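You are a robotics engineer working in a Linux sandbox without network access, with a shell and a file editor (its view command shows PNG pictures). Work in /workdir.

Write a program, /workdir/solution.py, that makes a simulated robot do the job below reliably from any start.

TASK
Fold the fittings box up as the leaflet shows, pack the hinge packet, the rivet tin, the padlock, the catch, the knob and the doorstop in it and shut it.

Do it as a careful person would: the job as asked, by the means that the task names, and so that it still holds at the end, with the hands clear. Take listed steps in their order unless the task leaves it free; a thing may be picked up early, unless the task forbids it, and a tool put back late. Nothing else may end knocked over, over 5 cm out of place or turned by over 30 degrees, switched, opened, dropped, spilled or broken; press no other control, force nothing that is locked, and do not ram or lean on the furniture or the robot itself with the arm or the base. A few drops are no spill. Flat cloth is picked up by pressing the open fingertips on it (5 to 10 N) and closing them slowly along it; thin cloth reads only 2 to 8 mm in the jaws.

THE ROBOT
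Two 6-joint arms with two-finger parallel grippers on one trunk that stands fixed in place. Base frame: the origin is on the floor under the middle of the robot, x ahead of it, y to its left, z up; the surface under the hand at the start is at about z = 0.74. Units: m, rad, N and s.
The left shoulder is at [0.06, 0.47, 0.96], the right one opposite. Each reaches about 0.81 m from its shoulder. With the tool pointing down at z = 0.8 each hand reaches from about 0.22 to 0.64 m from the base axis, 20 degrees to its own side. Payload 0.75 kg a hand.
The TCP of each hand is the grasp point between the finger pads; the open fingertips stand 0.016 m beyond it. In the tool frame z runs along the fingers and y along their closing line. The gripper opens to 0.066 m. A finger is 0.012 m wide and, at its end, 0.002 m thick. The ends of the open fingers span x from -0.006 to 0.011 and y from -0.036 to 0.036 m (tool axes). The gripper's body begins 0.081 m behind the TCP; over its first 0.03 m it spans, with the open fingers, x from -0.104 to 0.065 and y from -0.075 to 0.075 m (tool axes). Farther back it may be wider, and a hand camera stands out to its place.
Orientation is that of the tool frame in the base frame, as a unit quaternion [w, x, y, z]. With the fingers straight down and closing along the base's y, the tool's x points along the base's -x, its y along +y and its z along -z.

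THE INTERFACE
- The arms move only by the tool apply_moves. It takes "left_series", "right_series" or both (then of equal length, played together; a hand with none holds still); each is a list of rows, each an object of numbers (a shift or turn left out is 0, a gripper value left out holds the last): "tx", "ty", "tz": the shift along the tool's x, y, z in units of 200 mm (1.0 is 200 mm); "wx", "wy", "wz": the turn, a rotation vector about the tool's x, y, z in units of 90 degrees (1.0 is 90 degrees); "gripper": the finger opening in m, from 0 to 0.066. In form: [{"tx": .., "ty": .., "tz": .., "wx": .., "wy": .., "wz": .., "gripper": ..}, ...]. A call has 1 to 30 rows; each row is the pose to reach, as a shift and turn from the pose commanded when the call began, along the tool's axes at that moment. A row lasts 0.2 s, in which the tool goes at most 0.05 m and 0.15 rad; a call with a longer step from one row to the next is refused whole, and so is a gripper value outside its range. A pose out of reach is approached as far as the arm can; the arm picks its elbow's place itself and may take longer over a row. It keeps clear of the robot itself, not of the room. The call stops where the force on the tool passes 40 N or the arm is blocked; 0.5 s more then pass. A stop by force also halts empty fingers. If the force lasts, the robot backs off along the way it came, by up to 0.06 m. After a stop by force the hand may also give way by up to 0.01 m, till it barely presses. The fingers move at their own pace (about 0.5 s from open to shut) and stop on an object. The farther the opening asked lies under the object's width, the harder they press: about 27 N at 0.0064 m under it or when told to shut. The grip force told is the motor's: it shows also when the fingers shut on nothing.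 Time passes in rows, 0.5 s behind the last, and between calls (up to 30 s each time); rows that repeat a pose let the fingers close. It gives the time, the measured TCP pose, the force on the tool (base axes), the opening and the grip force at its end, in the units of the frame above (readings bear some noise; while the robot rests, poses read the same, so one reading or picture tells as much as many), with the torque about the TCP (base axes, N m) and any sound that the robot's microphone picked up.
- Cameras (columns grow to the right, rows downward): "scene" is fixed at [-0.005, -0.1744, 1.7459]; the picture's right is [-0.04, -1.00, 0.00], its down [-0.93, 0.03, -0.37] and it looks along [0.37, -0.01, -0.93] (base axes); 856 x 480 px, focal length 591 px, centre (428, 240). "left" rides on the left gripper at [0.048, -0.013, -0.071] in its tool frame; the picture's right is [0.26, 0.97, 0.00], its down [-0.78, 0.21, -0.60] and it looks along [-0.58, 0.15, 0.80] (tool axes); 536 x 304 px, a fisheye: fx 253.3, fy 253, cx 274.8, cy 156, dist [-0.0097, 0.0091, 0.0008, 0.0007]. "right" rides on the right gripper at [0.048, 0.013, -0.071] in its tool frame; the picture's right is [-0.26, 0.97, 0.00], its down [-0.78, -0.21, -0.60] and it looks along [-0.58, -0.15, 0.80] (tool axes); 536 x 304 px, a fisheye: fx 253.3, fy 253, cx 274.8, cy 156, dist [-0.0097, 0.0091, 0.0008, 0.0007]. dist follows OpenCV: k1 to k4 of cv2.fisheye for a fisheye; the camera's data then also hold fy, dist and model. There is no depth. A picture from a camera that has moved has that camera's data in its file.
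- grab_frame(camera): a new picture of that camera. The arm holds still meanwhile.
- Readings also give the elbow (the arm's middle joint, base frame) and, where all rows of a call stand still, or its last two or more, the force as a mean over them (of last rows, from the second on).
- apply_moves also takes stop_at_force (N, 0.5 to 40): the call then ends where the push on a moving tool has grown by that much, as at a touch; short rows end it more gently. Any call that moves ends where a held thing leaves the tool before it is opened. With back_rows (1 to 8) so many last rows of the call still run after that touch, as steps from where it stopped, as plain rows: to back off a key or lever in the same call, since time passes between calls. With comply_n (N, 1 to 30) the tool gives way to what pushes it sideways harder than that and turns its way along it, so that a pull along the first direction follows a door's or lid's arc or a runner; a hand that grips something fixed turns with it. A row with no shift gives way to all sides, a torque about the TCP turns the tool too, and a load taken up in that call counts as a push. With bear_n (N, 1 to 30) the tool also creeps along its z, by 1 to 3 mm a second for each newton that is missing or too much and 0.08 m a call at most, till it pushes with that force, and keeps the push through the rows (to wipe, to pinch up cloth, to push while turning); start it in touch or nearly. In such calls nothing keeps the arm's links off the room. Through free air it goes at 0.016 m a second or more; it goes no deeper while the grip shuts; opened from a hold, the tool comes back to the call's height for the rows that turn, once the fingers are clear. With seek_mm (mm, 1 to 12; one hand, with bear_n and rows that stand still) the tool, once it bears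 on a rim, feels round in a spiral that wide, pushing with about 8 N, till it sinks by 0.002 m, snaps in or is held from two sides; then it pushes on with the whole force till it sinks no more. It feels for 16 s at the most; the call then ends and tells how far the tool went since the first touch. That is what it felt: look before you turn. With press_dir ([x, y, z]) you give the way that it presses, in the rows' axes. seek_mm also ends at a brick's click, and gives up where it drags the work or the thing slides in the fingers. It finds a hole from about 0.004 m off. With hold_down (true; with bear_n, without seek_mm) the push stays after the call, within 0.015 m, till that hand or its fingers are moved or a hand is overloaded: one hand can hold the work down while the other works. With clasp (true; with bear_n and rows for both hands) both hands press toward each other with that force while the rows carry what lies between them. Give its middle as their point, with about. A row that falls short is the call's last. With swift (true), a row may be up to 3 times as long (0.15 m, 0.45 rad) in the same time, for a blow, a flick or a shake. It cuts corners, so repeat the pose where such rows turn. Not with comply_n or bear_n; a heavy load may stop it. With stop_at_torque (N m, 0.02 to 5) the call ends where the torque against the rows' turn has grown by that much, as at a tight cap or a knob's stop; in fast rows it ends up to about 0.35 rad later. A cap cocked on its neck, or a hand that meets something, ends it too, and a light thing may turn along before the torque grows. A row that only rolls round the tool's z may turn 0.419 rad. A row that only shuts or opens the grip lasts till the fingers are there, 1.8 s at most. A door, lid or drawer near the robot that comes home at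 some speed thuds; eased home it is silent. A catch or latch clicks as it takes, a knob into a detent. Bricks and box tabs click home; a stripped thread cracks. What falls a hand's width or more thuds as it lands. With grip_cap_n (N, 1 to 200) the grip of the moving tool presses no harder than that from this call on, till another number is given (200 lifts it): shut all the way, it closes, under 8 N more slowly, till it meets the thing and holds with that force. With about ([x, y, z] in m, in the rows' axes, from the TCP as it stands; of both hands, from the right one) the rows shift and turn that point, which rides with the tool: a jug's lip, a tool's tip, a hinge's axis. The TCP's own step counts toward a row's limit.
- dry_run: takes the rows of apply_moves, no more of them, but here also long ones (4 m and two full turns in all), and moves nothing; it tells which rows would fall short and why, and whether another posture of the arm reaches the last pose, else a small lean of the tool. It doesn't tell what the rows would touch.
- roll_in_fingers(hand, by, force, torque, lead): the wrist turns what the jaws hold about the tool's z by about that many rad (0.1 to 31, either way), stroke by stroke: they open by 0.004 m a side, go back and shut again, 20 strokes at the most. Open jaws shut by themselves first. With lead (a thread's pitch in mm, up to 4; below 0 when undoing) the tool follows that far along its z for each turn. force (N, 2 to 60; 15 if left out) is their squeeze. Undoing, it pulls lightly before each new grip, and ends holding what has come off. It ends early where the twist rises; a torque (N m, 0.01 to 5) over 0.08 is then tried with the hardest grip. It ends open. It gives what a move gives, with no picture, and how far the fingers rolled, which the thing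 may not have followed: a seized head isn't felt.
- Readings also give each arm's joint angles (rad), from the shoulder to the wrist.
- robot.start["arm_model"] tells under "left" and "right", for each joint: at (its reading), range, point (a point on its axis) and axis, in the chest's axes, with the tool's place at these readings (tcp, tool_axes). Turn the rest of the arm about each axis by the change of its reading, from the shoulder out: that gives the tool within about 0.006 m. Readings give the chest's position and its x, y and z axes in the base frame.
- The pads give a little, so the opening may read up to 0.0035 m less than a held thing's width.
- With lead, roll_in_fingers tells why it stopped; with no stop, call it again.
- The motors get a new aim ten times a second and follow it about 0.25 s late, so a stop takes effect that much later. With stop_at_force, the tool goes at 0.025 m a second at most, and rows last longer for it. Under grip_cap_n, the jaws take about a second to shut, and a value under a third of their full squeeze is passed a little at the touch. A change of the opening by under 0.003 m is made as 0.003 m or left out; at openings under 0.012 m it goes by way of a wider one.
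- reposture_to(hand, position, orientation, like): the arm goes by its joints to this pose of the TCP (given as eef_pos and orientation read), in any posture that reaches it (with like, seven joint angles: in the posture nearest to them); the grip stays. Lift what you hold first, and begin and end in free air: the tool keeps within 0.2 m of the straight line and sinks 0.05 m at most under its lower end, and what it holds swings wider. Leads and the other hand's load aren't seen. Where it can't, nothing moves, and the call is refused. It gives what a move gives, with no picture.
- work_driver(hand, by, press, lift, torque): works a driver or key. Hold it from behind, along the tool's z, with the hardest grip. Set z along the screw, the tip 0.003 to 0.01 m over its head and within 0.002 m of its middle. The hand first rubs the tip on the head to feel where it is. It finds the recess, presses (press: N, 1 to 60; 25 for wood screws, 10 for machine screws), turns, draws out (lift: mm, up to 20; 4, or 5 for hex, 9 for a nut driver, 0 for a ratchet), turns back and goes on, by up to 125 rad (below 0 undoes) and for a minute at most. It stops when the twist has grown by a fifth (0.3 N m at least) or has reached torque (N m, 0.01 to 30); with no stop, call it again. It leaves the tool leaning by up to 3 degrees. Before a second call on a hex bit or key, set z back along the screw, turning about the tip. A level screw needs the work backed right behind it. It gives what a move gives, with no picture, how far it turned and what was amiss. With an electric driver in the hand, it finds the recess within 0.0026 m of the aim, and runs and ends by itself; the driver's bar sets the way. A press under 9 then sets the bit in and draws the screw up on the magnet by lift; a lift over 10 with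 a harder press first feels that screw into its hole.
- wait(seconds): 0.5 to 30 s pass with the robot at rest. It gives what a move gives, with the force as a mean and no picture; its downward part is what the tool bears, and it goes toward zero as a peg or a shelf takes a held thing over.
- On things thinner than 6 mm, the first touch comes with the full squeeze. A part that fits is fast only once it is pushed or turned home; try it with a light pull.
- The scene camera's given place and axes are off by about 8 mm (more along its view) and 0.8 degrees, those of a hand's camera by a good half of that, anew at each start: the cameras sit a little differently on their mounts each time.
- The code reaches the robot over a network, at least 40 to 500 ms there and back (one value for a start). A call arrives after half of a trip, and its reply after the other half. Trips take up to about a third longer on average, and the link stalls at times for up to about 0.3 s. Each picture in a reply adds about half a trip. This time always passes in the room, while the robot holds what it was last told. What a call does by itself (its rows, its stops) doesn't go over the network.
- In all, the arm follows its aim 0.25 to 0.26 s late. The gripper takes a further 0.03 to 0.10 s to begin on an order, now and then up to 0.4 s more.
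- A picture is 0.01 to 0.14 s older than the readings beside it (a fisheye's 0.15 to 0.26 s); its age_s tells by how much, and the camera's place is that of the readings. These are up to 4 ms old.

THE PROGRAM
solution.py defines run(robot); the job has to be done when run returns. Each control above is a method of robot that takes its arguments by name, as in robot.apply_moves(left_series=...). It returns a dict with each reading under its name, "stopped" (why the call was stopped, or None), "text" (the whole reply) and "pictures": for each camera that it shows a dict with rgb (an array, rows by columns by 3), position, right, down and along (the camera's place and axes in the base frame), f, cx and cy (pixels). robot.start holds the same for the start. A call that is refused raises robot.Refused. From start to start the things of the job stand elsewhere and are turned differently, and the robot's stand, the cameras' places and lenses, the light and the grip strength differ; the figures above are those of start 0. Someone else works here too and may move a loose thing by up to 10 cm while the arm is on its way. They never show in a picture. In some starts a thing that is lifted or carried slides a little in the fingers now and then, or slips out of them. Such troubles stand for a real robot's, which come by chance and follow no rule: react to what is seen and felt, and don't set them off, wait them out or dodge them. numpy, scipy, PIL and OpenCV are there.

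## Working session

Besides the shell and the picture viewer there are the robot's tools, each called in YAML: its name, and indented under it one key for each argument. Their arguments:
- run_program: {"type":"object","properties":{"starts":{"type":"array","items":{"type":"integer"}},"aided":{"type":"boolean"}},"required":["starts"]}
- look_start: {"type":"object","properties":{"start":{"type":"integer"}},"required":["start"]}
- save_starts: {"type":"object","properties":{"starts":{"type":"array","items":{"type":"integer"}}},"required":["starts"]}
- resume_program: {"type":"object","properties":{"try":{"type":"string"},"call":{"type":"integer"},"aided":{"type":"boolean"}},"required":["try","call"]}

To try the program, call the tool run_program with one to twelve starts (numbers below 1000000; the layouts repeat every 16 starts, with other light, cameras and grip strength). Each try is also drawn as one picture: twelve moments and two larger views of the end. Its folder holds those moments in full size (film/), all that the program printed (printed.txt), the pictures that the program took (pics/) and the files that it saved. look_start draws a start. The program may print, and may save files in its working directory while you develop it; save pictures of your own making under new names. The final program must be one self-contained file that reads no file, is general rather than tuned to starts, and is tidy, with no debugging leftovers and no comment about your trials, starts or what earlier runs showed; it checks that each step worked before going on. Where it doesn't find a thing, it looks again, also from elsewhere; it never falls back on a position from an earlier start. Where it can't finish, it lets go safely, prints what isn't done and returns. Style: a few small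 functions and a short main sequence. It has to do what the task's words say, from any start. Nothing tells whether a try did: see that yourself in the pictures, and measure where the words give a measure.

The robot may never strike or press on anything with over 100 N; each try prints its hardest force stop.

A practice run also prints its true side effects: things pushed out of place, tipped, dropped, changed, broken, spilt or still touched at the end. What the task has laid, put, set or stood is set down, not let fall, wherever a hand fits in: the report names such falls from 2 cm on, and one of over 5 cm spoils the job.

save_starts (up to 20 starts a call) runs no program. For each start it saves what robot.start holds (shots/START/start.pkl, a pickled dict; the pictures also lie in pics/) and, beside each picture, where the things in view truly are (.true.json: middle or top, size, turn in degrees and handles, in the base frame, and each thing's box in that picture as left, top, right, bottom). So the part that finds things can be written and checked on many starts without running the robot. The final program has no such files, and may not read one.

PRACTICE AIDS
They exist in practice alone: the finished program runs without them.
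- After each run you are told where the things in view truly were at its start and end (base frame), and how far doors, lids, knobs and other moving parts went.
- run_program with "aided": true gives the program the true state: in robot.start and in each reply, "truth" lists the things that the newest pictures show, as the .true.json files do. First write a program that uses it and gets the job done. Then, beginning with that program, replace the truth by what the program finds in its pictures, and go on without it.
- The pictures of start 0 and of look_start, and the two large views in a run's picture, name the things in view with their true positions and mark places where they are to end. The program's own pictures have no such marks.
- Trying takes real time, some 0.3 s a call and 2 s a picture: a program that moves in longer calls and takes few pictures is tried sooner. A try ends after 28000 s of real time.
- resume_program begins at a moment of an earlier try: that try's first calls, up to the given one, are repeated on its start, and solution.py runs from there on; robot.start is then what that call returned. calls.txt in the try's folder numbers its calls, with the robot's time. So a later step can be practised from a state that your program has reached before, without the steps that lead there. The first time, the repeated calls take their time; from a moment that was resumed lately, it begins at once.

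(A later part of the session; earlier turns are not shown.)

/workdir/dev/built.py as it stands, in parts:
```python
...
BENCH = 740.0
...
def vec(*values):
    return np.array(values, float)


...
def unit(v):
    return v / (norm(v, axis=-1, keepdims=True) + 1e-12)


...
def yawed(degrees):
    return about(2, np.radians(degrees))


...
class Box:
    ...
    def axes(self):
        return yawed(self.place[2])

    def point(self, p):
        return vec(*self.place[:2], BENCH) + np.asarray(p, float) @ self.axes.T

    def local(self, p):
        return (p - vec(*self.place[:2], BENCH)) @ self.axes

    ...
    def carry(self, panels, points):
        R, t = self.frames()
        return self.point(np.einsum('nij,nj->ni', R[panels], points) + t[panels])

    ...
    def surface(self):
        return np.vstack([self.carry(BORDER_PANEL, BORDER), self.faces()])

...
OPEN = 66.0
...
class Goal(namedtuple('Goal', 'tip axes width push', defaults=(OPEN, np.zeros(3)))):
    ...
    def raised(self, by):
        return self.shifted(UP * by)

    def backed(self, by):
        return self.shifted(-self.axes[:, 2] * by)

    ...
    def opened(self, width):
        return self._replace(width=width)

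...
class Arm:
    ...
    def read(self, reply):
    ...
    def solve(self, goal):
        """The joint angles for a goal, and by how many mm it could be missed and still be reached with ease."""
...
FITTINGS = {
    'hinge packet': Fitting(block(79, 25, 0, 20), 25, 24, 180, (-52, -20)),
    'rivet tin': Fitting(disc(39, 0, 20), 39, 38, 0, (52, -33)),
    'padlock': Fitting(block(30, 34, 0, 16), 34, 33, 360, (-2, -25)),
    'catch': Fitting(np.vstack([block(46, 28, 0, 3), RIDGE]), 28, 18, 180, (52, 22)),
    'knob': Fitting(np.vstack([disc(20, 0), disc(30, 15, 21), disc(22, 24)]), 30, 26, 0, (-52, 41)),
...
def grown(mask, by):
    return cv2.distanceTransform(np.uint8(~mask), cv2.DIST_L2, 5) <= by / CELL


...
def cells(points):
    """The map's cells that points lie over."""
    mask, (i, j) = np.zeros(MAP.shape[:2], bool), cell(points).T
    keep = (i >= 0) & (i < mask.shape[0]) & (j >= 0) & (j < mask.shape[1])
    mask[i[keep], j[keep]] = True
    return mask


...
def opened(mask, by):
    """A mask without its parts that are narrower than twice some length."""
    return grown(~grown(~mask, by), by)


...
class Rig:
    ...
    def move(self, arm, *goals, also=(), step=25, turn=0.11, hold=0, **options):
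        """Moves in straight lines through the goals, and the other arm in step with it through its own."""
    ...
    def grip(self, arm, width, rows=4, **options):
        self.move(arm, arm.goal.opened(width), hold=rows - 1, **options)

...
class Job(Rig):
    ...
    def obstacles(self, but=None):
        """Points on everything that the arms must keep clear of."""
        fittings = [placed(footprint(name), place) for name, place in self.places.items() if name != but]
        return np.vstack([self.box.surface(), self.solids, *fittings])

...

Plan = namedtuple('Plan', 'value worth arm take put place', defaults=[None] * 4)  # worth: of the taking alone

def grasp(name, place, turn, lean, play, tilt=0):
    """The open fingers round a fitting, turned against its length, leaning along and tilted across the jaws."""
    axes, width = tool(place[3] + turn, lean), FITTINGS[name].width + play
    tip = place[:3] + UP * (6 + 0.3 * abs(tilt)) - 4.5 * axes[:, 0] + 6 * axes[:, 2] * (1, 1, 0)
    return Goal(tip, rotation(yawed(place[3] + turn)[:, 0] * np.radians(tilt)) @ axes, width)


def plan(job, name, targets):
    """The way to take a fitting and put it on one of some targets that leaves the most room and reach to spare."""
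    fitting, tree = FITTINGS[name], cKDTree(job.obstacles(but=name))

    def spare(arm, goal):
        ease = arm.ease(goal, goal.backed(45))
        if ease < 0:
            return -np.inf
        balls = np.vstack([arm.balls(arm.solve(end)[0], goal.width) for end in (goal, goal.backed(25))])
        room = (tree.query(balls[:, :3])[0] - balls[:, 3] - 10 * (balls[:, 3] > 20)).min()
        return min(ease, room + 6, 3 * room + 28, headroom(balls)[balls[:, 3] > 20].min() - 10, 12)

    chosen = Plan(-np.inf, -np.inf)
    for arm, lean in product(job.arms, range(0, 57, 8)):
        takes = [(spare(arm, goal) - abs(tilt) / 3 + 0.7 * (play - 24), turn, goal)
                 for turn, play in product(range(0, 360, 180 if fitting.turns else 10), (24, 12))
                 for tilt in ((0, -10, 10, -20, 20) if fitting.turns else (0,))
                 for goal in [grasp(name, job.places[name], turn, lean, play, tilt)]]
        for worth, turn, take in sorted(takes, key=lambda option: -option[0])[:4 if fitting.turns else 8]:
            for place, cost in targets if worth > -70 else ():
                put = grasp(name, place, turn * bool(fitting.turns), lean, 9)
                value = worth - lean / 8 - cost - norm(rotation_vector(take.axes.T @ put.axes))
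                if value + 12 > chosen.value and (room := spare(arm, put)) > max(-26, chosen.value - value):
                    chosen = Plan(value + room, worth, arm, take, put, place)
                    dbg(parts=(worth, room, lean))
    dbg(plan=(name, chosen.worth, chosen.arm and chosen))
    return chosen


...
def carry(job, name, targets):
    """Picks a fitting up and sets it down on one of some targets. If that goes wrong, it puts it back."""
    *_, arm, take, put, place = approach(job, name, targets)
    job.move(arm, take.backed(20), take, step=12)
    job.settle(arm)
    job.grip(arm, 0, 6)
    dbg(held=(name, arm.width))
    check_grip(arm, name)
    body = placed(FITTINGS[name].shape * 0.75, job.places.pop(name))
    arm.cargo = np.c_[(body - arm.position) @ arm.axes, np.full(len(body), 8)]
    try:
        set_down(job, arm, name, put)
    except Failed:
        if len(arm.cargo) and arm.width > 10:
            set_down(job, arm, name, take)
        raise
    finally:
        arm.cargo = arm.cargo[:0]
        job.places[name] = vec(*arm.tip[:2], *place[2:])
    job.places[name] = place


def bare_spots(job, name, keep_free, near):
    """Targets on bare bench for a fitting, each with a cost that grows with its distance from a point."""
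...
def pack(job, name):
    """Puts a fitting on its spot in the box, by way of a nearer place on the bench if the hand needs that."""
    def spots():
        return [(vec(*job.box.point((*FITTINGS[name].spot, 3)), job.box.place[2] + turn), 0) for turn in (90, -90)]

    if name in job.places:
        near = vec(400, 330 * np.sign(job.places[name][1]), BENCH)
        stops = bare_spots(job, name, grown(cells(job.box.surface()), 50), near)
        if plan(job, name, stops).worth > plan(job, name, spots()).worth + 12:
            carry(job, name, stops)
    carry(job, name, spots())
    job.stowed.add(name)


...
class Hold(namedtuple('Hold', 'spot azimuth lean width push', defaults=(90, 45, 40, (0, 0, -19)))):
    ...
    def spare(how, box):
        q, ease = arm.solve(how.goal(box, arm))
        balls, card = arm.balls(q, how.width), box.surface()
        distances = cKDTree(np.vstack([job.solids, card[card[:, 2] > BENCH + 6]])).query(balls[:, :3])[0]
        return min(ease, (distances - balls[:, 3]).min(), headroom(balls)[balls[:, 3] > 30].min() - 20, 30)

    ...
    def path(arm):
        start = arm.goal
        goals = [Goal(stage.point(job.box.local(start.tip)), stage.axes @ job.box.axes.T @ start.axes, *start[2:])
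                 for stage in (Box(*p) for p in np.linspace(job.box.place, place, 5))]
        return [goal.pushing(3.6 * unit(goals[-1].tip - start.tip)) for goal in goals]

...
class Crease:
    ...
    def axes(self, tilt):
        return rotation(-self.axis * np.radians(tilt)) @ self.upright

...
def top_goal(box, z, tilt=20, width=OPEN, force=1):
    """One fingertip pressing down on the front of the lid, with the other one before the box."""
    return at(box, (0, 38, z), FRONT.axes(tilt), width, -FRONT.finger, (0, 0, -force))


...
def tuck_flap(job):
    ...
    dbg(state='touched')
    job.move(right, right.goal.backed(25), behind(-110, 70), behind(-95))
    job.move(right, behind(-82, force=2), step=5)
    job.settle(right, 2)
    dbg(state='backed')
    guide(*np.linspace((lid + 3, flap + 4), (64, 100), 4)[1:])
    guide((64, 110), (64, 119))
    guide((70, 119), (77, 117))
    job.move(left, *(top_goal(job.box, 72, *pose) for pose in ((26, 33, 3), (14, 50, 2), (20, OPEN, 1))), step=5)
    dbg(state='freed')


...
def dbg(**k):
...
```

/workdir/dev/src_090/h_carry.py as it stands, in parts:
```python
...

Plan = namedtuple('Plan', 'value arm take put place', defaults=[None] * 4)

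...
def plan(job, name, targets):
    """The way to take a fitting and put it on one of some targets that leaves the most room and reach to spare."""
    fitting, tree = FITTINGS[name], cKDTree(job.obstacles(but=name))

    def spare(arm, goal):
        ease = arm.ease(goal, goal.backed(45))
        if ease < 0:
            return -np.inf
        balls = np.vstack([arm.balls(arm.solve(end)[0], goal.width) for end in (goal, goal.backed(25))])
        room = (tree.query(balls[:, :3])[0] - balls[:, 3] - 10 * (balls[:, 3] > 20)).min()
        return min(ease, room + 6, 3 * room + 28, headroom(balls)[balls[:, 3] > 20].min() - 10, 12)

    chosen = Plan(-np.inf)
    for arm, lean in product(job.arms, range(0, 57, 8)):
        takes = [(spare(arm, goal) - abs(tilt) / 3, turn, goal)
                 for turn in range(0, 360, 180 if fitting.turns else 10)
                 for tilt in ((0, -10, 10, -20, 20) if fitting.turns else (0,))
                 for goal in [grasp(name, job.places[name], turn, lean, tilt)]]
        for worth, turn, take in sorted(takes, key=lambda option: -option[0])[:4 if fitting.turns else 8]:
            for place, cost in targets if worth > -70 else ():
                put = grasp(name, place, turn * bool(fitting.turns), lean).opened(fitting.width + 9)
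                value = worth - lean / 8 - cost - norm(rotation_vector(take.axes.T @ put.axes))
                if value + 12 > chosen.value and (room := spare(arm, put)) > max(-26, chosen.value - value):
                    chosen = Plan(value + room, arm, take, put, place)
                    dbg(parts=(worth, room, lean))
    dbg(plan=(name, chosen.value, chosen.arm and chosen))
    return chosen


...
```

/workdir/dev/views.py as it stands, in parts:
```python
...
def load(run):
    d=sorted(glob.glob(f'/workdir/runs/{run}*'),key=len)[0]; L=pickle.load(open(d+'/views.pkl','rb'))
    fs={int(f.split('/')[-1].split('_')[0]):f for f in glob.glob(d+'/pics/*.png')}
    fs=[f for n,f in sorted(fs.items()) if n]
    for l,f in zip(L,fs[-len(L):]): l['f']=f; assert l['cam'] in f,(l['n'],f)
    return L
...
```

```bash
cd /workdir; python3 - <<'E'
import re
p='src/j_lid.py'; s=open(p).read()
old="    job.move(left, *(top_goal(job.box, 72, *pose) for pose in ((26, 33, 3), (14, 50, 2), (20, OPEN, 1))), step=5)\n"
new="    over_wall = (75, 20, 31, 3), (73, 10, 44, 2), (72, 12, OPEN, 2), (72, 20, OPEN, 1)  # the lower finger stays high\n    job.move(left, *(top_goal(job.box, *pose) for pose in over_wall), step=5)\n"
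assert old in s; open(p,'w').write(s.replace(old,new))
p='src/h_carry.py'; s=open(p).read()
old=s[s.index("    chosen = Plan(-np.inf, -np.inf)\n"):s.index("                value = worth - lean / 8")]
new='''    def ways():
        """Turn, play and tilt of each way to take it, and its cost. A skew grip turns the fitting straight."""
        for turn, (play, cost) in product(range(0, 360, 180 if fitting.turns else 10), ((24, 0), (12, 8))):
            for tilt in (0, -10, 10, -20, 20) if fitting.turns else (0,):
                yield turn, play, tilt, cost + abs(tilt) / 3
        for turn, tilt in product((-25, 25, 155, 205), (0, -10, 10)) if fitting.turns else ():
            yield turn, min(36, OPEN - fitting.width), tilt, 10 + abs(tilt) / 3

    chosen = Plan(-np.inf, -np.inf)
    for arm, lean in product(job.arms, range(0, 57, 8)):
        takes = [(spare(arm, goal) - cost, turn, goal) for turn, play, tilt, cost in ways()
                 for goal in [grasp(name, job.places[name], turn, lean, play, tilt)]]
        for worth, turn, take in sorted(takes, key=lambda option: -option[0])[:8]:
            for place, cost in targets if worth > -70 else ():
                put = grasp(name, place, 180 * round(turn / 180) * bool(fitting.turns), lean, 9)
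'''
s=s.replace(old,new)
old="    job.grip(arm, 0, 6)\n"
new="    slant = abs(take.axes[2, 1])  # tilted jaws sink as they shut, so that the upper finger gets a hold too\n    job.move(arm, take.raised(-9 * slant), take.raised(-17 * slant).opened(0), hold=5)\n"
assert old in s; s=s.replace(old,new)
open(p,'w').write(s)
E
python3 dev/build.py dev/m1.py; cd dev; cat views.py | head -30
cat > t32.py <<'E'
from views import *
import built,sys,time
from multiprocessing import Pool
def f(r):
    out=[]
    try: job,n,truth=pickle.load(open(r+'/ck11.pkl','rb'))
    except Exception as e: return []
    built.dbg=lambda **k:None
    for name in ('hinge packet','padlock','catch'):
        if name not in job.places: continue
        t=time.time()
        c=built.plan(job,name,[(vec(*job.box.point((*FITTINGS[name].spot, 3)), job.box.place[2] + turn), 0) for turn in (90, -90)])
        if not c.arm: out.append(f'{r[-10:]} {name} none'); continue
        y=c.take.axes[:,1]; L=yawed(job.places[name][3])[:,0]
        skew=np.degrees(np.arcsin(unit(y[:2])@L[:2])); tilt=np.degrees(np.arcsin(y[2]))
        if c.worth<11 or abs(skew)>3 or abs(tilt)>3: out.append(f'{r[-10:]} {name} {np.round(job.places[name])} worth {c.worth:.1f} w {c.take.width:.0f} skew {skew:.0f} tilt {tilt:.0f} lean {np.degrees(np.arccos(-c.take.axes[2,2])):.0f} {time.time()-t:.1f}s')
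    return out
R=sorted(glob.glob('/workdir/runs/099_*')+glob.glob('/workdir/runs/090_*')+glob.glob('/workdir/runs/089_*'))
with Pool(6) as p:
    for o in p.map(f,R):
        for l in o: print(l)
job,n,truth=pickle.load(open('/workdir/runs/099_start101/ck11.pkl','rb'))
built.dbg=lambda **k:None
for pl in ((694,250,740,67),(678,258,740,247),(700,250,740,80),(710,250,740,70)):
    job.places['catch']=vec(*pl); name='catch'
    c=built.plan(job,name,[(vec(*job.box.point((*FITTINGS[name].spot, 3)), job.box.place[2] + turn), 0) for turn in (90, -90)])
    if not c.arm: print(pl,'none'); continue
    y=c.take.axes[:,1]; L=yawed(job.places[name][3])[:,0]
    print(pl,c.worth,np.degrees(np.arcsin(unit(y[:2])@L[:2])),np.degrees(np.arcsin(y[2])),c.take.axes[:,2])
E
python3 t32.py
```

```text
from lib import *
def load(run):
    d=sorted(glob.glob(f'/workdir/runs/{run}*'),key=len)[0]; L=pickle.load(open(d+'/views.pkl','rb'))
    fs={int(f.split('/')[-1].split('_')[0]):f for f in glob.glob(d+'/pics/*.png')}
    fs=[f for n,f in sorted(fs.items()) if n]
    for l,f in zip(L,fs[-len(L):]): l['f']=f; assert l['cam'] in f,(l['n'],f)
    return L
def getview(l):
    v=View(loadpic(l['f'])); v.position,v.axes=l['position'],l['axes']; v.free=np.unpackbits(l['free'])[:v.free.size].reshape(v.free.shape); return v
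def tbox(l):
    T=l['truth']; t=T['fittings box']
    return Box(t['centre'][0]*1000,t['centre'][1]*1000,t['yaw']%360-180,{k:T[n]['now'] for k,n in TRUE.items() if n in T})
def tplace(l,k):
    t=l['truth'].get(k)
    if not t: return None
    c=np.array(t['centre'])*1000; c[2]=BENCH
    if k=='padlock': c=c-12*yawed(t['yaw'])[:,0]
    return vec(*c,t['yaw'])
if __name__=='__main__':
    L=load(sys.argv[1]); sel=sys.argv[2] if len(sys.argv)>2 else ':'
    L=eval(f'L[{sel}]') if ':' in sel else [l for l in L if l['n'] in eval(f'[{sel}]')]
    T=[]
    for l in L:
        v=getview(l); b=l.get('fit'); im=overlay(v,Box(*b[0],b[1]) if b and len(sys.argv)<5 else None,mask=False)
        if l['cam']=='scene': im=im[90:394,130:666].copy()
        T.append(label(im,f"{l['n']} {l['cam']} {l['caller']}"))
    sheet(T,int(sys.argv[3]) if len(sys.argv)>3 else 3)
89_start63 hinge packet [ 684. -306.  740.   94.] worth 5.3 w 49 skew -0 tilt 20 lean 20 0.4s
89_start72 catch [259. 437. 740.  30.] worth 8.7 w 52 skew 0 tilt 10 lean 10 0.8s
89_start76 hinge packet none
89_start76 padlock [ 574. -272.  740.   17.] worth 10.7 w 58 skew -0 tilt 0 lean 24 0.6s
89_start76 catch [ 649. -185.  740.  330.] worth -8.9 w 52 skew 0 tilt 20 lean 25 0.4s
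89_start78 padlock [ 576. -212.  740.   15.] worth 5.5 w 58 skew 0 tilt 0 lean 16 0.5s
89_start79 hinge packet [ 686. -308.  740.   94.] worth 5.3 w 49 skew -0 tilt 20 lean 20 0.4s
90_start63 hinge packet [ 680. -307.  740.   96.] worth 5.3 w 49 skew -0 tilt 20 lean 20 0.4s
90_start81 padlock [ 705. -298.  740.  195.] worth 0.5 w 58 skew -0 tilt 10 lean 26 0.4s
90_start81 catch [424. 358. 740. 116.] worth 8.7 w 52 skew -0 tilt 10 lean 10 0.9s
90_start85 catch [682. 235. 740. 105.] worth -3.0 w 52 skew -0 tilt 20 lean 31 0.4s
90_start88 catch [244. 268. 740.  14.] worth 10.4 w 52 skew -0 tilt 0 lean 32 0.8s
9_start101 catch [690. 238. 740. 296.] worth -4.2 w 52 skew -0 tilt 20 lean 37 0.4s
9_start103 catch [299. 322. 740.  60.] worth 8.3 w 52 skew -0 tilt 10 lean 10 0.8s
99_start94 padlock [ 586. -213.  740.   15.] worth 9.3 w 58 skew 0 tilt 0 lean 8 0.3s
99_start95 hinge packet [ 684. -306.  740.   94.] worth 5.3 w 49 skew -0 tilt 20 lean 20 0.4s
99_start97 padlock [ 702. -294.  740.  210.] worth 8.7 w 58 skew -0 tilt 10 lean 33 0.2s
99_start97 catch [420. 358. 740. 120.] worth 8.7 w 52 skew 0 tilt 10 lean 10 0.3s
99_start98 catch [536. 328. 740.  -2.] worth 10.5 w 52 skew 0 tilt 0 lean 8 0.6s
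99_start99 padlock [ 679. -296.  740.   60.] worth 8.7 w 58 skew -0 tilt -10 lean 26 0.3s
(694, 250, 740, 67) none
(678, 258, 740, 247) 1.1355754355430578 -7.435118042507347e-16 19.999999999999996 [ 0.3 -0.1 -0.9]
(700, 250, 740, 80) none
(710, 250, 740, 70) none
```

```bash
cd /workdir/dev; cat > t33.py <<'E'
from views import *
import built
from built import *
built.dbg=lambda **k:None
def show(job,name,c):
    if not c.arm: return 'none'
    y=c.take.axes[:,1]; L=yawed(job.places[name][3])[:,0]
    return f'worth {c.worth:.1f} val {c.value:.1f} w {c.take.width:.0f} skew {np.degrees(np.arcsin(unit(y[:2])@L[:2])):.0f} tilt {np.degrees(np.arcsin(y[2])):.0f} z {c.take.axes[:,2].round(2).tolist()}'
job,n,truth=pickle.load(open('/workdir/runs/099_start101/ck11.pkl','rb'))
name='catch'
for pl in ((690,238,740,296),(694,250,740,67),(678,258,740,247),(700,250,740,80),(710,250,740,70),(710,250,740,40)):
    job.places[name]=vec(*pl)
    spots=[(vec(*job.box.point((*FITTINGS[name].spot, 3)), job.box.place[2] + turn), 0) for turn in (90, -90)]
    stops=bare_spots(job, name, grown(cells(job.box.surface()), 50), vec(400,330,BENCH))
    print(pl,show(job,name,plan(job,name,spots)),'|',show(job,name,plan(job,name,stops)))
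job,n,truth=pickle.load(open('/workdir/runs/089_start76/ck11.pkl','rb'))
for name in ('hinge packet','catch'):
    spots=[(vec(*job.box.point((*FITTINGS[name].spot, 3)), job.box.place[2] + turn), 0) for turn in (90, -90)]
    stops=bare_spots(job, name, grown(cells(job.box.surface()), 50), vec(400,-330,BENCH))
    print(job.places[name],show(job,name,plan(job,name,spots)),'|',show(job,name,plan(job,name,stops)))
E
python3 t33.py
```

```text
(690, 238, 740, 296) worth -3.8 val -21.1 w 52 skew -0 tilt 20 z [0.49, -0.35, -0.8] | worth -3.8 val 2.3 w 52 skew -0 tilt 20 z [0.49, -0.35, -0.8]
(694, 250, 740, 67) none | none
(678, 258, 740, 247) worth 1.1 val -2.0 w 52 skew -0 tilt 20 z [0.31, -0.13, -0.94] | worth 1.1 val 12.6 w 52 skew -0 tilt 20 z [0.31, -0.13, -0.94]
(700, 250, 740, 80) none | none
(710, 250, 740, 70) none | none
(710, 250, 740, 40) worth -30.0 val -40.0 w 52 skew -0 tilt -20 z [0.51, 0.02, -0.86] | worth -30.0 val -21.3 w 52 skew -0 tilt -20 z [0.51, 0.02, -0.86]
[ 446.5 -401.5  740.   105. ] none | worth 12.0 val 23.7 w 49 skew -0 tilt 0 z [0.0, 0.0, -1.0]
[ 649. -185.  740.  330.] worth -8.9 val -16.0 w 52 skew 0 tilt 20 z [0.4, 0.15, -0.9] | worth -6.9 val 4.5 w 52 skew 0 tilt -20 z [0.17, 0.3, -0.94]
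```

```bash
cd /workdir/dev; cat > t34.py <<'E'
from views import *
import built
from built import *
built.dbg=lambda **k:None
job,n,truth=pickle.load(open('/workdir/runs/099_start101/ck11.pkl','rb'))
name='catch'; arm=job.left
tree=cKDTree(job.obstacles(but=name))
for pl in ((694,250,740,67),(690,238,740,296)):
  res=[]
  for turn,lean,tilt in product(range(0,360,15),range(0,57,8),(0,-10,10,-20,20,-30,30)):
    goal=grasp(name,vec(*pl),turn,lean,24,tilt)
    ease=arm.ease(goal,goal.backed(45))
    balls=np.vstack([arm.balls(arm.solve(end)[0],goal.width) for end in (goal,goal.backed(25))])
    d=tree.query(balls[:,:3])[0]-balls[:,3]-10*(balls[:,3]>20)
    res.append((min(ease*2,d.min()+6),turn,lean,tilt,ease,d.min(),d.argmin()%(len(balls)//2)))
  print(pl)
  for r in sorted(res,reverse=True)[:8]: print(np.round(r))
  for r in sorted([r for r in res if r[1]%180 in(0,15,30,150,165,90)],reverse=True)[:8]: print('  ',np.round(r))
E
python3 t34.py
```

```text
(694, 250, 740, 67)
[ 11. 195.   0.  30.  37.   5.  12.]
[  9. 210.  16.  30.  49.   3.  14.]
[  8. 180.   0.  30.  41.   2.  14.]
[  7. 195.   8.  30.  42.   1.  14.]
[  6. 225.  24.  30.  59.   0.  12.]
[  4. 240.  32.  30.  31.  -2.  12.]
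[  2. 210.   8.  30.  38.  -4.  12.]
[  2. 225.  32.  30.  43.  -4.  14.]
   [ 11. 195.   0.  30.  37.   5.  12.]
   [  9. 210.  16.  30.  49.   3.  14.]
   [  8. 180.   0.  30.  41.   2.  14.]
   [  7. 195.   8.  30.  42.   1.  14.]
   [  2. 210.   8.  30.  38.  -4.  12.]
   [ -0. 330.  40. -30.  57.  -6.   7.]
   [ -2. 165.   0.  30.  37.  -8.  14.]
   [ -2. 195.   8.  20.  -1.  -2.  12.]
(690, 238, 740, 296)
[ 13. 330.   8.  30.  42.   7.   3.]
[12.  0. 32. 30. 28.  6.  7.]
[ 11. 345.  24.  30.  58.   5.  14.]
[ 11. 345.  16.  30.  48.   5.  12.]
[  8. 315.   8.  30.  40.   2.  14.]
[  7. 330.  16.  30.  47.   1.  14.]
[  7. 285.   0.  30.  30.   1.  14.]
[  6. 300.   0.  30.  39.   0.   3.]
   [ 13. 330.   8.  30.  42.   7.   3.]
   [12.  0. 32. 30. 28.  6.  7.]
   [ 11. 345.  24.  30.  58.   5.  14.]
   [ 11. 345.  16.  30.  48.   5.  12.]
   [  7. 330.  16.  30.  47.   1.  14.]
   [  6. 330.  16.  20.   9.   0.  14.]
   [ 6.  0. 40. 30. 32. -0. 14.]
   [ 5. 15. 40. 20. 22. -1.  7.]
```

```bash
cd /workdir; python3 - <<'E'
p='src/h_carry.py'; s=open(p).read()
old=s[s.index("    def ways():\n"):s.index("                value = worth - lean / 8")]
new='''    chosen = Plan(-np.inf, -np.inf)
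    for arm, lean in product(job.arms, range(0, 57, 8)):
        takes = [(spare(arm, goal) - max(abs(tilt) / 3, abs(tilt) - 14) + 0.7 * (play - 24), turn, goal)
                 for turn, play in product(range(0, 360, 180 if fitting.turns else 10), (24, 12))
                 for tilt in (range(-30, 31, 10) if fitting.turns else (0,))
                 for goal in [grasp(name, job.places[name], turn, lean, play, tilt)]]
        for worth, turn, take in sorted(takes, key=lambda option: -option[0])[:8]:
            for place, cost in targets if worth > -70 else ():
                put = grasp(name, place, turn * bool(fitting.turns), lean, 9)
'''
s=s.replace(old,new); open(p,'w').write(s)
E
python3 dev/build.py dev/m1.py; cd dev; python3 t32.py; python3 t33.py; cat m1.py
```

```text
89_start63 hinge packet [ 684. -306.  740.   94.] worth 5.3 w 49 skew -0 tilt 20 lean 20 0.4s
89_start72 catch [259. 437. 740.  30.] worth 8.7 w 52 skew 0 tilt 10 lean 10 0.6s
89_start76 hinge packet none
89_start76 padlock [ 574. -272.  740.   17.] worth 10.7 w 58 skew -0 tilt 0 lean 24 0.4s
89_start76 catch [ 649. -185.  740.  330.] worth -8.9 w 52 skew 0 tilt 20 lean 25 0.4s
89_start78 padlock [ 576. -212.  740.   15.] worth 5.5 w 58 skew 0 tilt 0 lean 16 0.4s
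89_start79 hinge packet [ 686. -308.  740.   94.] worth 5.3 w 49 skew -0 tilt 20 lean 20 0.4s
90_start63 hinge packet [ 680. -307.  740.   96.] worth 5.3 w 49 skew -0 tilt 20 lean 20 0.4s
90_start81 padlock [ 705. -298.  740.  195.] worth 0.5 w 58 skew -0 tilt 10 lean 26 0.3s
90_start81 catch [424. 358. 740. 116.] worth 8.7 w 52 skew -0 tilt 10 lean 10 0.7s
90_start85 catch [682. 235. 740. 105.] worth -3.0 w 52 skew -0 tilt 20 lean 31 0.4s
90_start88 catch [244. 268. 740.  14.] worth 10.4 w 52 skew -0 tilt 0 lean 32 0.7s
9_start101 catch [690. 238. 740. 296.] worth -11.6 w 52 skew 0 tilt 30 lean 38 0.3s
9_start103 catch [299. 322. 740.  60.] worth 8.3 w 52 skew -0 tilt 10 lean 10 0.6s
99_start94 padlock [ 586. -213.  740.   15.] worth 9.3 w 58 skew 0 tilt 0 lean 8 0.3s
99_start95 hinge packet [ 684. -306.  740.   94.] worth 5.3 w 49 skew -0 tilt 20 lean 20 0.2s
99_start97 padlock [ 702. -294.  740.  210.] worth 8.7 w 58 skew -0 tilt 10 lean 33 0.2s
99_start97 catch [420. 358. 740. 120.] worth 8.7 w 52 skew 0 tilt 10 lean 10 0.2s
99_start98 catch [536. 328. 740.  -2.] worth 10.5 w 52 skew 0 tilt 0 lean 8 0.6s
99_start99 padlock [ 679. -296.  740.   60.] worth 8.7 w 58 skew -0 tilt -10 lean 26 0.3s
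(694, 250, 740, 67) -8.282035340536872 -6.7001803253328045e-15 29.999999999999996 [ 0.5 -0.2 -0.9]
(678, 258, 740, 247) 1.1355754355430578 -7.435118042507347e-16 19.999999999999996 [ 0.3 -0.1 -0.9]
(700, 250, 740, 80) -8.009559440253781 2.8223622107955398e-15 29.999999999999993 [ 0.5 -0.1 -0.9]
(710, 250, 740, 70) -7.410789926807823 1.5510721827344558e-14 29.999999999999993 [ 0.5 -0.2 -0.9]
(690, 238, 740, 296) worth -11.4 val -19.9 w 52 skew 0 tilt 30 z [0.59, -0.17, -0.79] | worth -3.8 val 2.3 w 52 skew -0 tilt 20 z [0.49, -0.35, -0.8]
(694, 250, 740, 67) worth -8.3 val -11.5 w 52 skew -0 tilt 30 z [0.46, -0.2, -0.87] | worth -8.3 val 3.1 w 52 skew -0 tilt 30 z [0.46, -0.2, -0.87]
(678, 258, 740, 247) worth 1.1 val -2.0 w 52 skew -0 tilt 20 z [0.31, -0.13, -0.94] | worth 1.1 val 12.6 w 52 skew -0 tilt 20 z [0.31, -0.13, -0.94]
(700, 250, 740, 80) worth -8.0 val -11.1 w 52 skew 0 tilt 30 z [0.49, -0.09, -0.87] | worth -8.0 val 3.4 w 52 skew 0 tilt 30 z [0.49, -0.09, -0.87]
(710, 250, 740, 70) worth -7.4 val -10.6 w 52 skew 0 tilt 30 z [0.47, -0.17, -0.87] | worth -7.4 val 4.0 w 52 skew 0 tilt 30 z [0.47, -0.17, -0.87]
(710, 250, 740, 40) worth -25.4 val -28.9 w 52 skew -0 tilt 30 z [0.32, -0.38, -0.87] | worth -20.6 val -13.1 w 52 skew 0 tilt -30 z [0.68, 0.02, -0.73]
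[ 446.5 -401.5  740.   105. ] none | worth 12.0 val 23.7 w 49 skew -0 tilt 0 z [0.0, 0.0, -1.0]
[ 649. -185.  740.  330.] worth -8.9 val -16.0 w 52 skew 0 tilt 20 z [0.4, 0.15, -0.9] | worth -6.9 val 4.5 w 52 skew 0 tilt -20 z [0.17, 0.3, -0.94]
def run(robot): devrun(robot,99,tries=3)
```

```bash
cd /workdir/dev; cat > t35.py <<'E'
from views import *
import built,sys,time
from built import *
from multiprocessing import Pool
def f(r):
    out=[]
    try: job,n,truth=pickle.load(open(r+'/ck11.pkl','rb'))
    except Exception as e: return []
    built.dbg=lambda **k:None
    for name in FITTINGS:
        if name not in job.places: continue
        spots=[(vec(*job.box.point((*FITTINGS[name].spot, 3)), job.box.place[2] + turn), 0) for turn in (90, -90)]
        stops=bare_spots(job, name, grown(cells(job.box.surface()), 50), vec(400,330*np.sign(job.places[name][1]),BENCH))
        a,b=plan(job,name,spots),plan(job,name,stops)
        out.append((b.value-a.value,b.worth-a.worth,f'{r[-10:]} {name} {np.round(job.places[name])} direct {a.worth:.0f} {a.value:.0f} stop {b.worth:.0f} {b.value:.0f}'))
        job.places[name]=spots[0][0]
    return out
R=sorted(glob.glob('/workdir/runs/099_*')+glob.glob('/workdir/runs/090_*'))
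with Pool(6) as p: O=sum(p.map(f,R),[])
print(len(O),np.percentile([o[0] for o in O if np.isfinite(o[0])],[10,50,75,90]))
for o in sorted(O,reverse=True)[:30]: print(f'{o[0]:.0f} {o[1]:.0f}',o[2])
E
time python3 t35.py
```

```text
142 [ 2.4 14.6 15.6 17.3]
inf inf 90_start89 doorstop [648. 128. 740.   0.] direct -inf -inf stop 12 19
46 35 90_start88 knob [634. 272. 740.   0.] direct -57 -63 stop -23 -16
35 33 99_start95 doorstop [657. 288. 740.   0.] direct -48 -45 stop -16 -9
32 19 9_start104 knob [634. 273. 740.   0.] direct -57 -63 stop -39 -31
30 17 90_start72 knob [638. 276. 740.   0.] direct -60 -65 stop -43 -35
26 2 90_start88 catch [244. 268. 740.  14.] direct 10 -8 stop 12 18
24 0 90_start76 rivet tin [ 716. -378.  740.    0.] direct 12 -4 stop 12 20
24 0 90_start92 rivet tin [ 712. -379.  740.    0.] direct 12 -4 stop 12 20
22 7 9_start101 catch [690. 238. 740. 296.] direct -12 -20 stop -4 2
19 2 9_start100 knob [657. 172. 740.   0.] direct 10 -1 stop 12 18
19 0 99_start94 rivet tin [ 658. -249.  740.    0.] direct 12 3 stop 12 22
18 0 90_start85 rivet tin [ 294. -374.  740.    0.] direct 12 6 stop 12 24
18 0 9_start103 rivet tin [ 409. -422.  740.    0.] direct 12 6 stop 12 24
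18 0 9_start102 rivet tin [ 268. -492.  740.    0.] direct 12 6 stop 12 24
18 0 90_start86 rivet tin [ 266. -489.  740.    0.] direct 12 6 stop 12 24
17 0 9_start101 rivet tin [ 300. -379.  740.    0.] direct 12 7 stop 12 24
17 0 90_start87 rivet tin [ 410. -423.  740.    0.] direct 12 7 stop 12 24
17 0 99_start93 rivet tin [ 466. -370.  740.    0.] direct 12 7 stop 12 24
17 0 99_start98 rivet tin [ 329. -354.  740.    0.] direct 12 7 stop 12 24
17 0 90_start89 rivet tin [ 314. -386.  740.    0.] direct 12 7 stop 12 24
17 0 90_start72 rivet tin [ 501. -357.  740.    0.] direct 12 7 stop 12 24
17 0 99_start99 rivet tin [ 449. -360.  740.    0.] direct 12 7 stop 12 24
17 0 9_start100 rivet tin [ 306. -393.  740.    0.] direct 12 7 stop 12 24
17 0 9_start104 rivet tin [ 499. -362.  740.    0.] direct 12 7 stop 12 24
17 0 99_start96 rivet tin [ 559. -360.  740.    0.] direct 12 7 stop 12 24
17 0 90_start88 rivet tin [ 499. -360.  740.    0.] direct 12 7 stop 12 24
17 0 90_start90 rivet tin [ 338. -395.  740.    0.] direct 12 7 stop 12 24
17 0 99_start95 rivet tin [ 524. -286.  740.    0.] direct 12 7 stop 12 24
17 0 90_start63 rivet tin [ 520. -287.  740.    0.] direct 12 7 stop 12 24
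17 0 99_start97 rivet tin [ 584. -274.  740.    0.] direct 12 7 stop 12 24
real	1m28.315s
user	2m50.681s
sys	0m0.966s
```

```bash
cd /workdir; python3 - <<'E'
p='src/h_carry.py'; s=open(p).read()
old=s[s.index("    if name in job.places:\n        near = vec(400"):s.index("            carry(job, name, stops)")]
new='''    if name in job.places and (direct := plan(job, name, spots()).value) < -12:
        near = vec(400, 330 * np.sign(job.places[name][1]), BENCH)
        stops = bare_spots(job, name, grown(cells(job.box.surface()), 50), near)
        if plan(job, name, stops).value > direct + 18:
'''
s=s.replace(old,new)
s=s.replace("Plan = namedtuple('Plan', 'value worth arm take put place', defaults=[None] * 4)  # worth: of the taking alone","Plan = namedtuple('Plan', 'value arm take put place', defaults=[None] * 4)")
s=s.replace("chosen = Plan(-np.inf, -np.inf)","chosen = Plan(-np.inf)")
s=s.replace("Plan(value + room, worth, arm, take, put, place)","Plan(value + room, arm, take, put, place)")
s=s.replace("dbg(plan=(name, chosen.worth,","dbg(plan=(name, chosen.value,")
s=s.replace("    *_, arm, take, put, place = approach","    _, arm, take, put, place = approach")
open(p,'w').write(s)
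E
grep -n "worth" src/*.py; python3 dev/build.py dev/m1.py; python3 - <<'E'
import sys; sys.path.insert(0,'/workdir/dev')
import os; os.chdir('/workdir/dev')
from views import *
import built
built.dbg=lambda **k:None
job,n,truth=pickle.load(open('/workdir/runs/099_start101/ck11.pkl','rb'))
def fake(job,name,targets): print(name,len(targets),built.plan(job,name,targets).value); job.places[name]=targets[0][0]
built.carry=fake
for n in FITTINGS: built.pack(job,n)
for pose in ((75, 20, 31, 3), (73, 10, 44, 2), (72, 12, OPEN, 2), (72, 20, OPEN, 1)):
    g=top_goal(job.box,*pose); print(job.left.ease(g), job.box.local(g.tip+g.axes[:,1]*g.width/2), job.box.local(g.tip-g.axes[:,1]*g.width/2))
E
cp -r src dev/src_100; python3 dev/build.py final; python3 -m pyflakes solution.py 2>&1 | head; awk 'length>120' solution.py | wc -l; grep -c dbg solution.py; wc -l solution.py; python3 -c "import ast;ast.parse(open('/workdir/solution.py').read())"; cp solution.py dev/final_100.py
```

```text
src/h_carry.py:31:        for worth, turn, take in sorted(takes, key=lambda option: -option[0])[:8]:
src/h_carry.py:32:            for place, cost in targets if worth > -70 else ():
src/h_carry.py:34:                value = worth - lean / 8 - cost - norm(rotation_vector(take.axes.T @ put.axes))
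src/h_carry.py:37:                    dbg(parts=(worth, room, lean))
hinge packet 2 10.169451396603003
rivet tin 2 6.7007351112439295
padlock 2 20.3244492159635
catch 112 1.8312472890095943
catch 2 4.553934036431059
knob 2 8.539424732444633
doorstop 2 20.038202683615324
140.99134222234488 [ 4.5 67.3 65. ] [ 4.5 38.2 75.6]
133.19370650187773 [ 4.5 81.4 66. ] [ 4.5 38.1 73.6]
147.6309375817185 [  4.5 102.7  58.9] [ 4.5 38.1 72.6]
127.95848176484623 [  4.5 100.2  50. ] [ 4.5 38.2 72.6]
python3.13: No module named pyflakes
0
0
1933 solution.py
```

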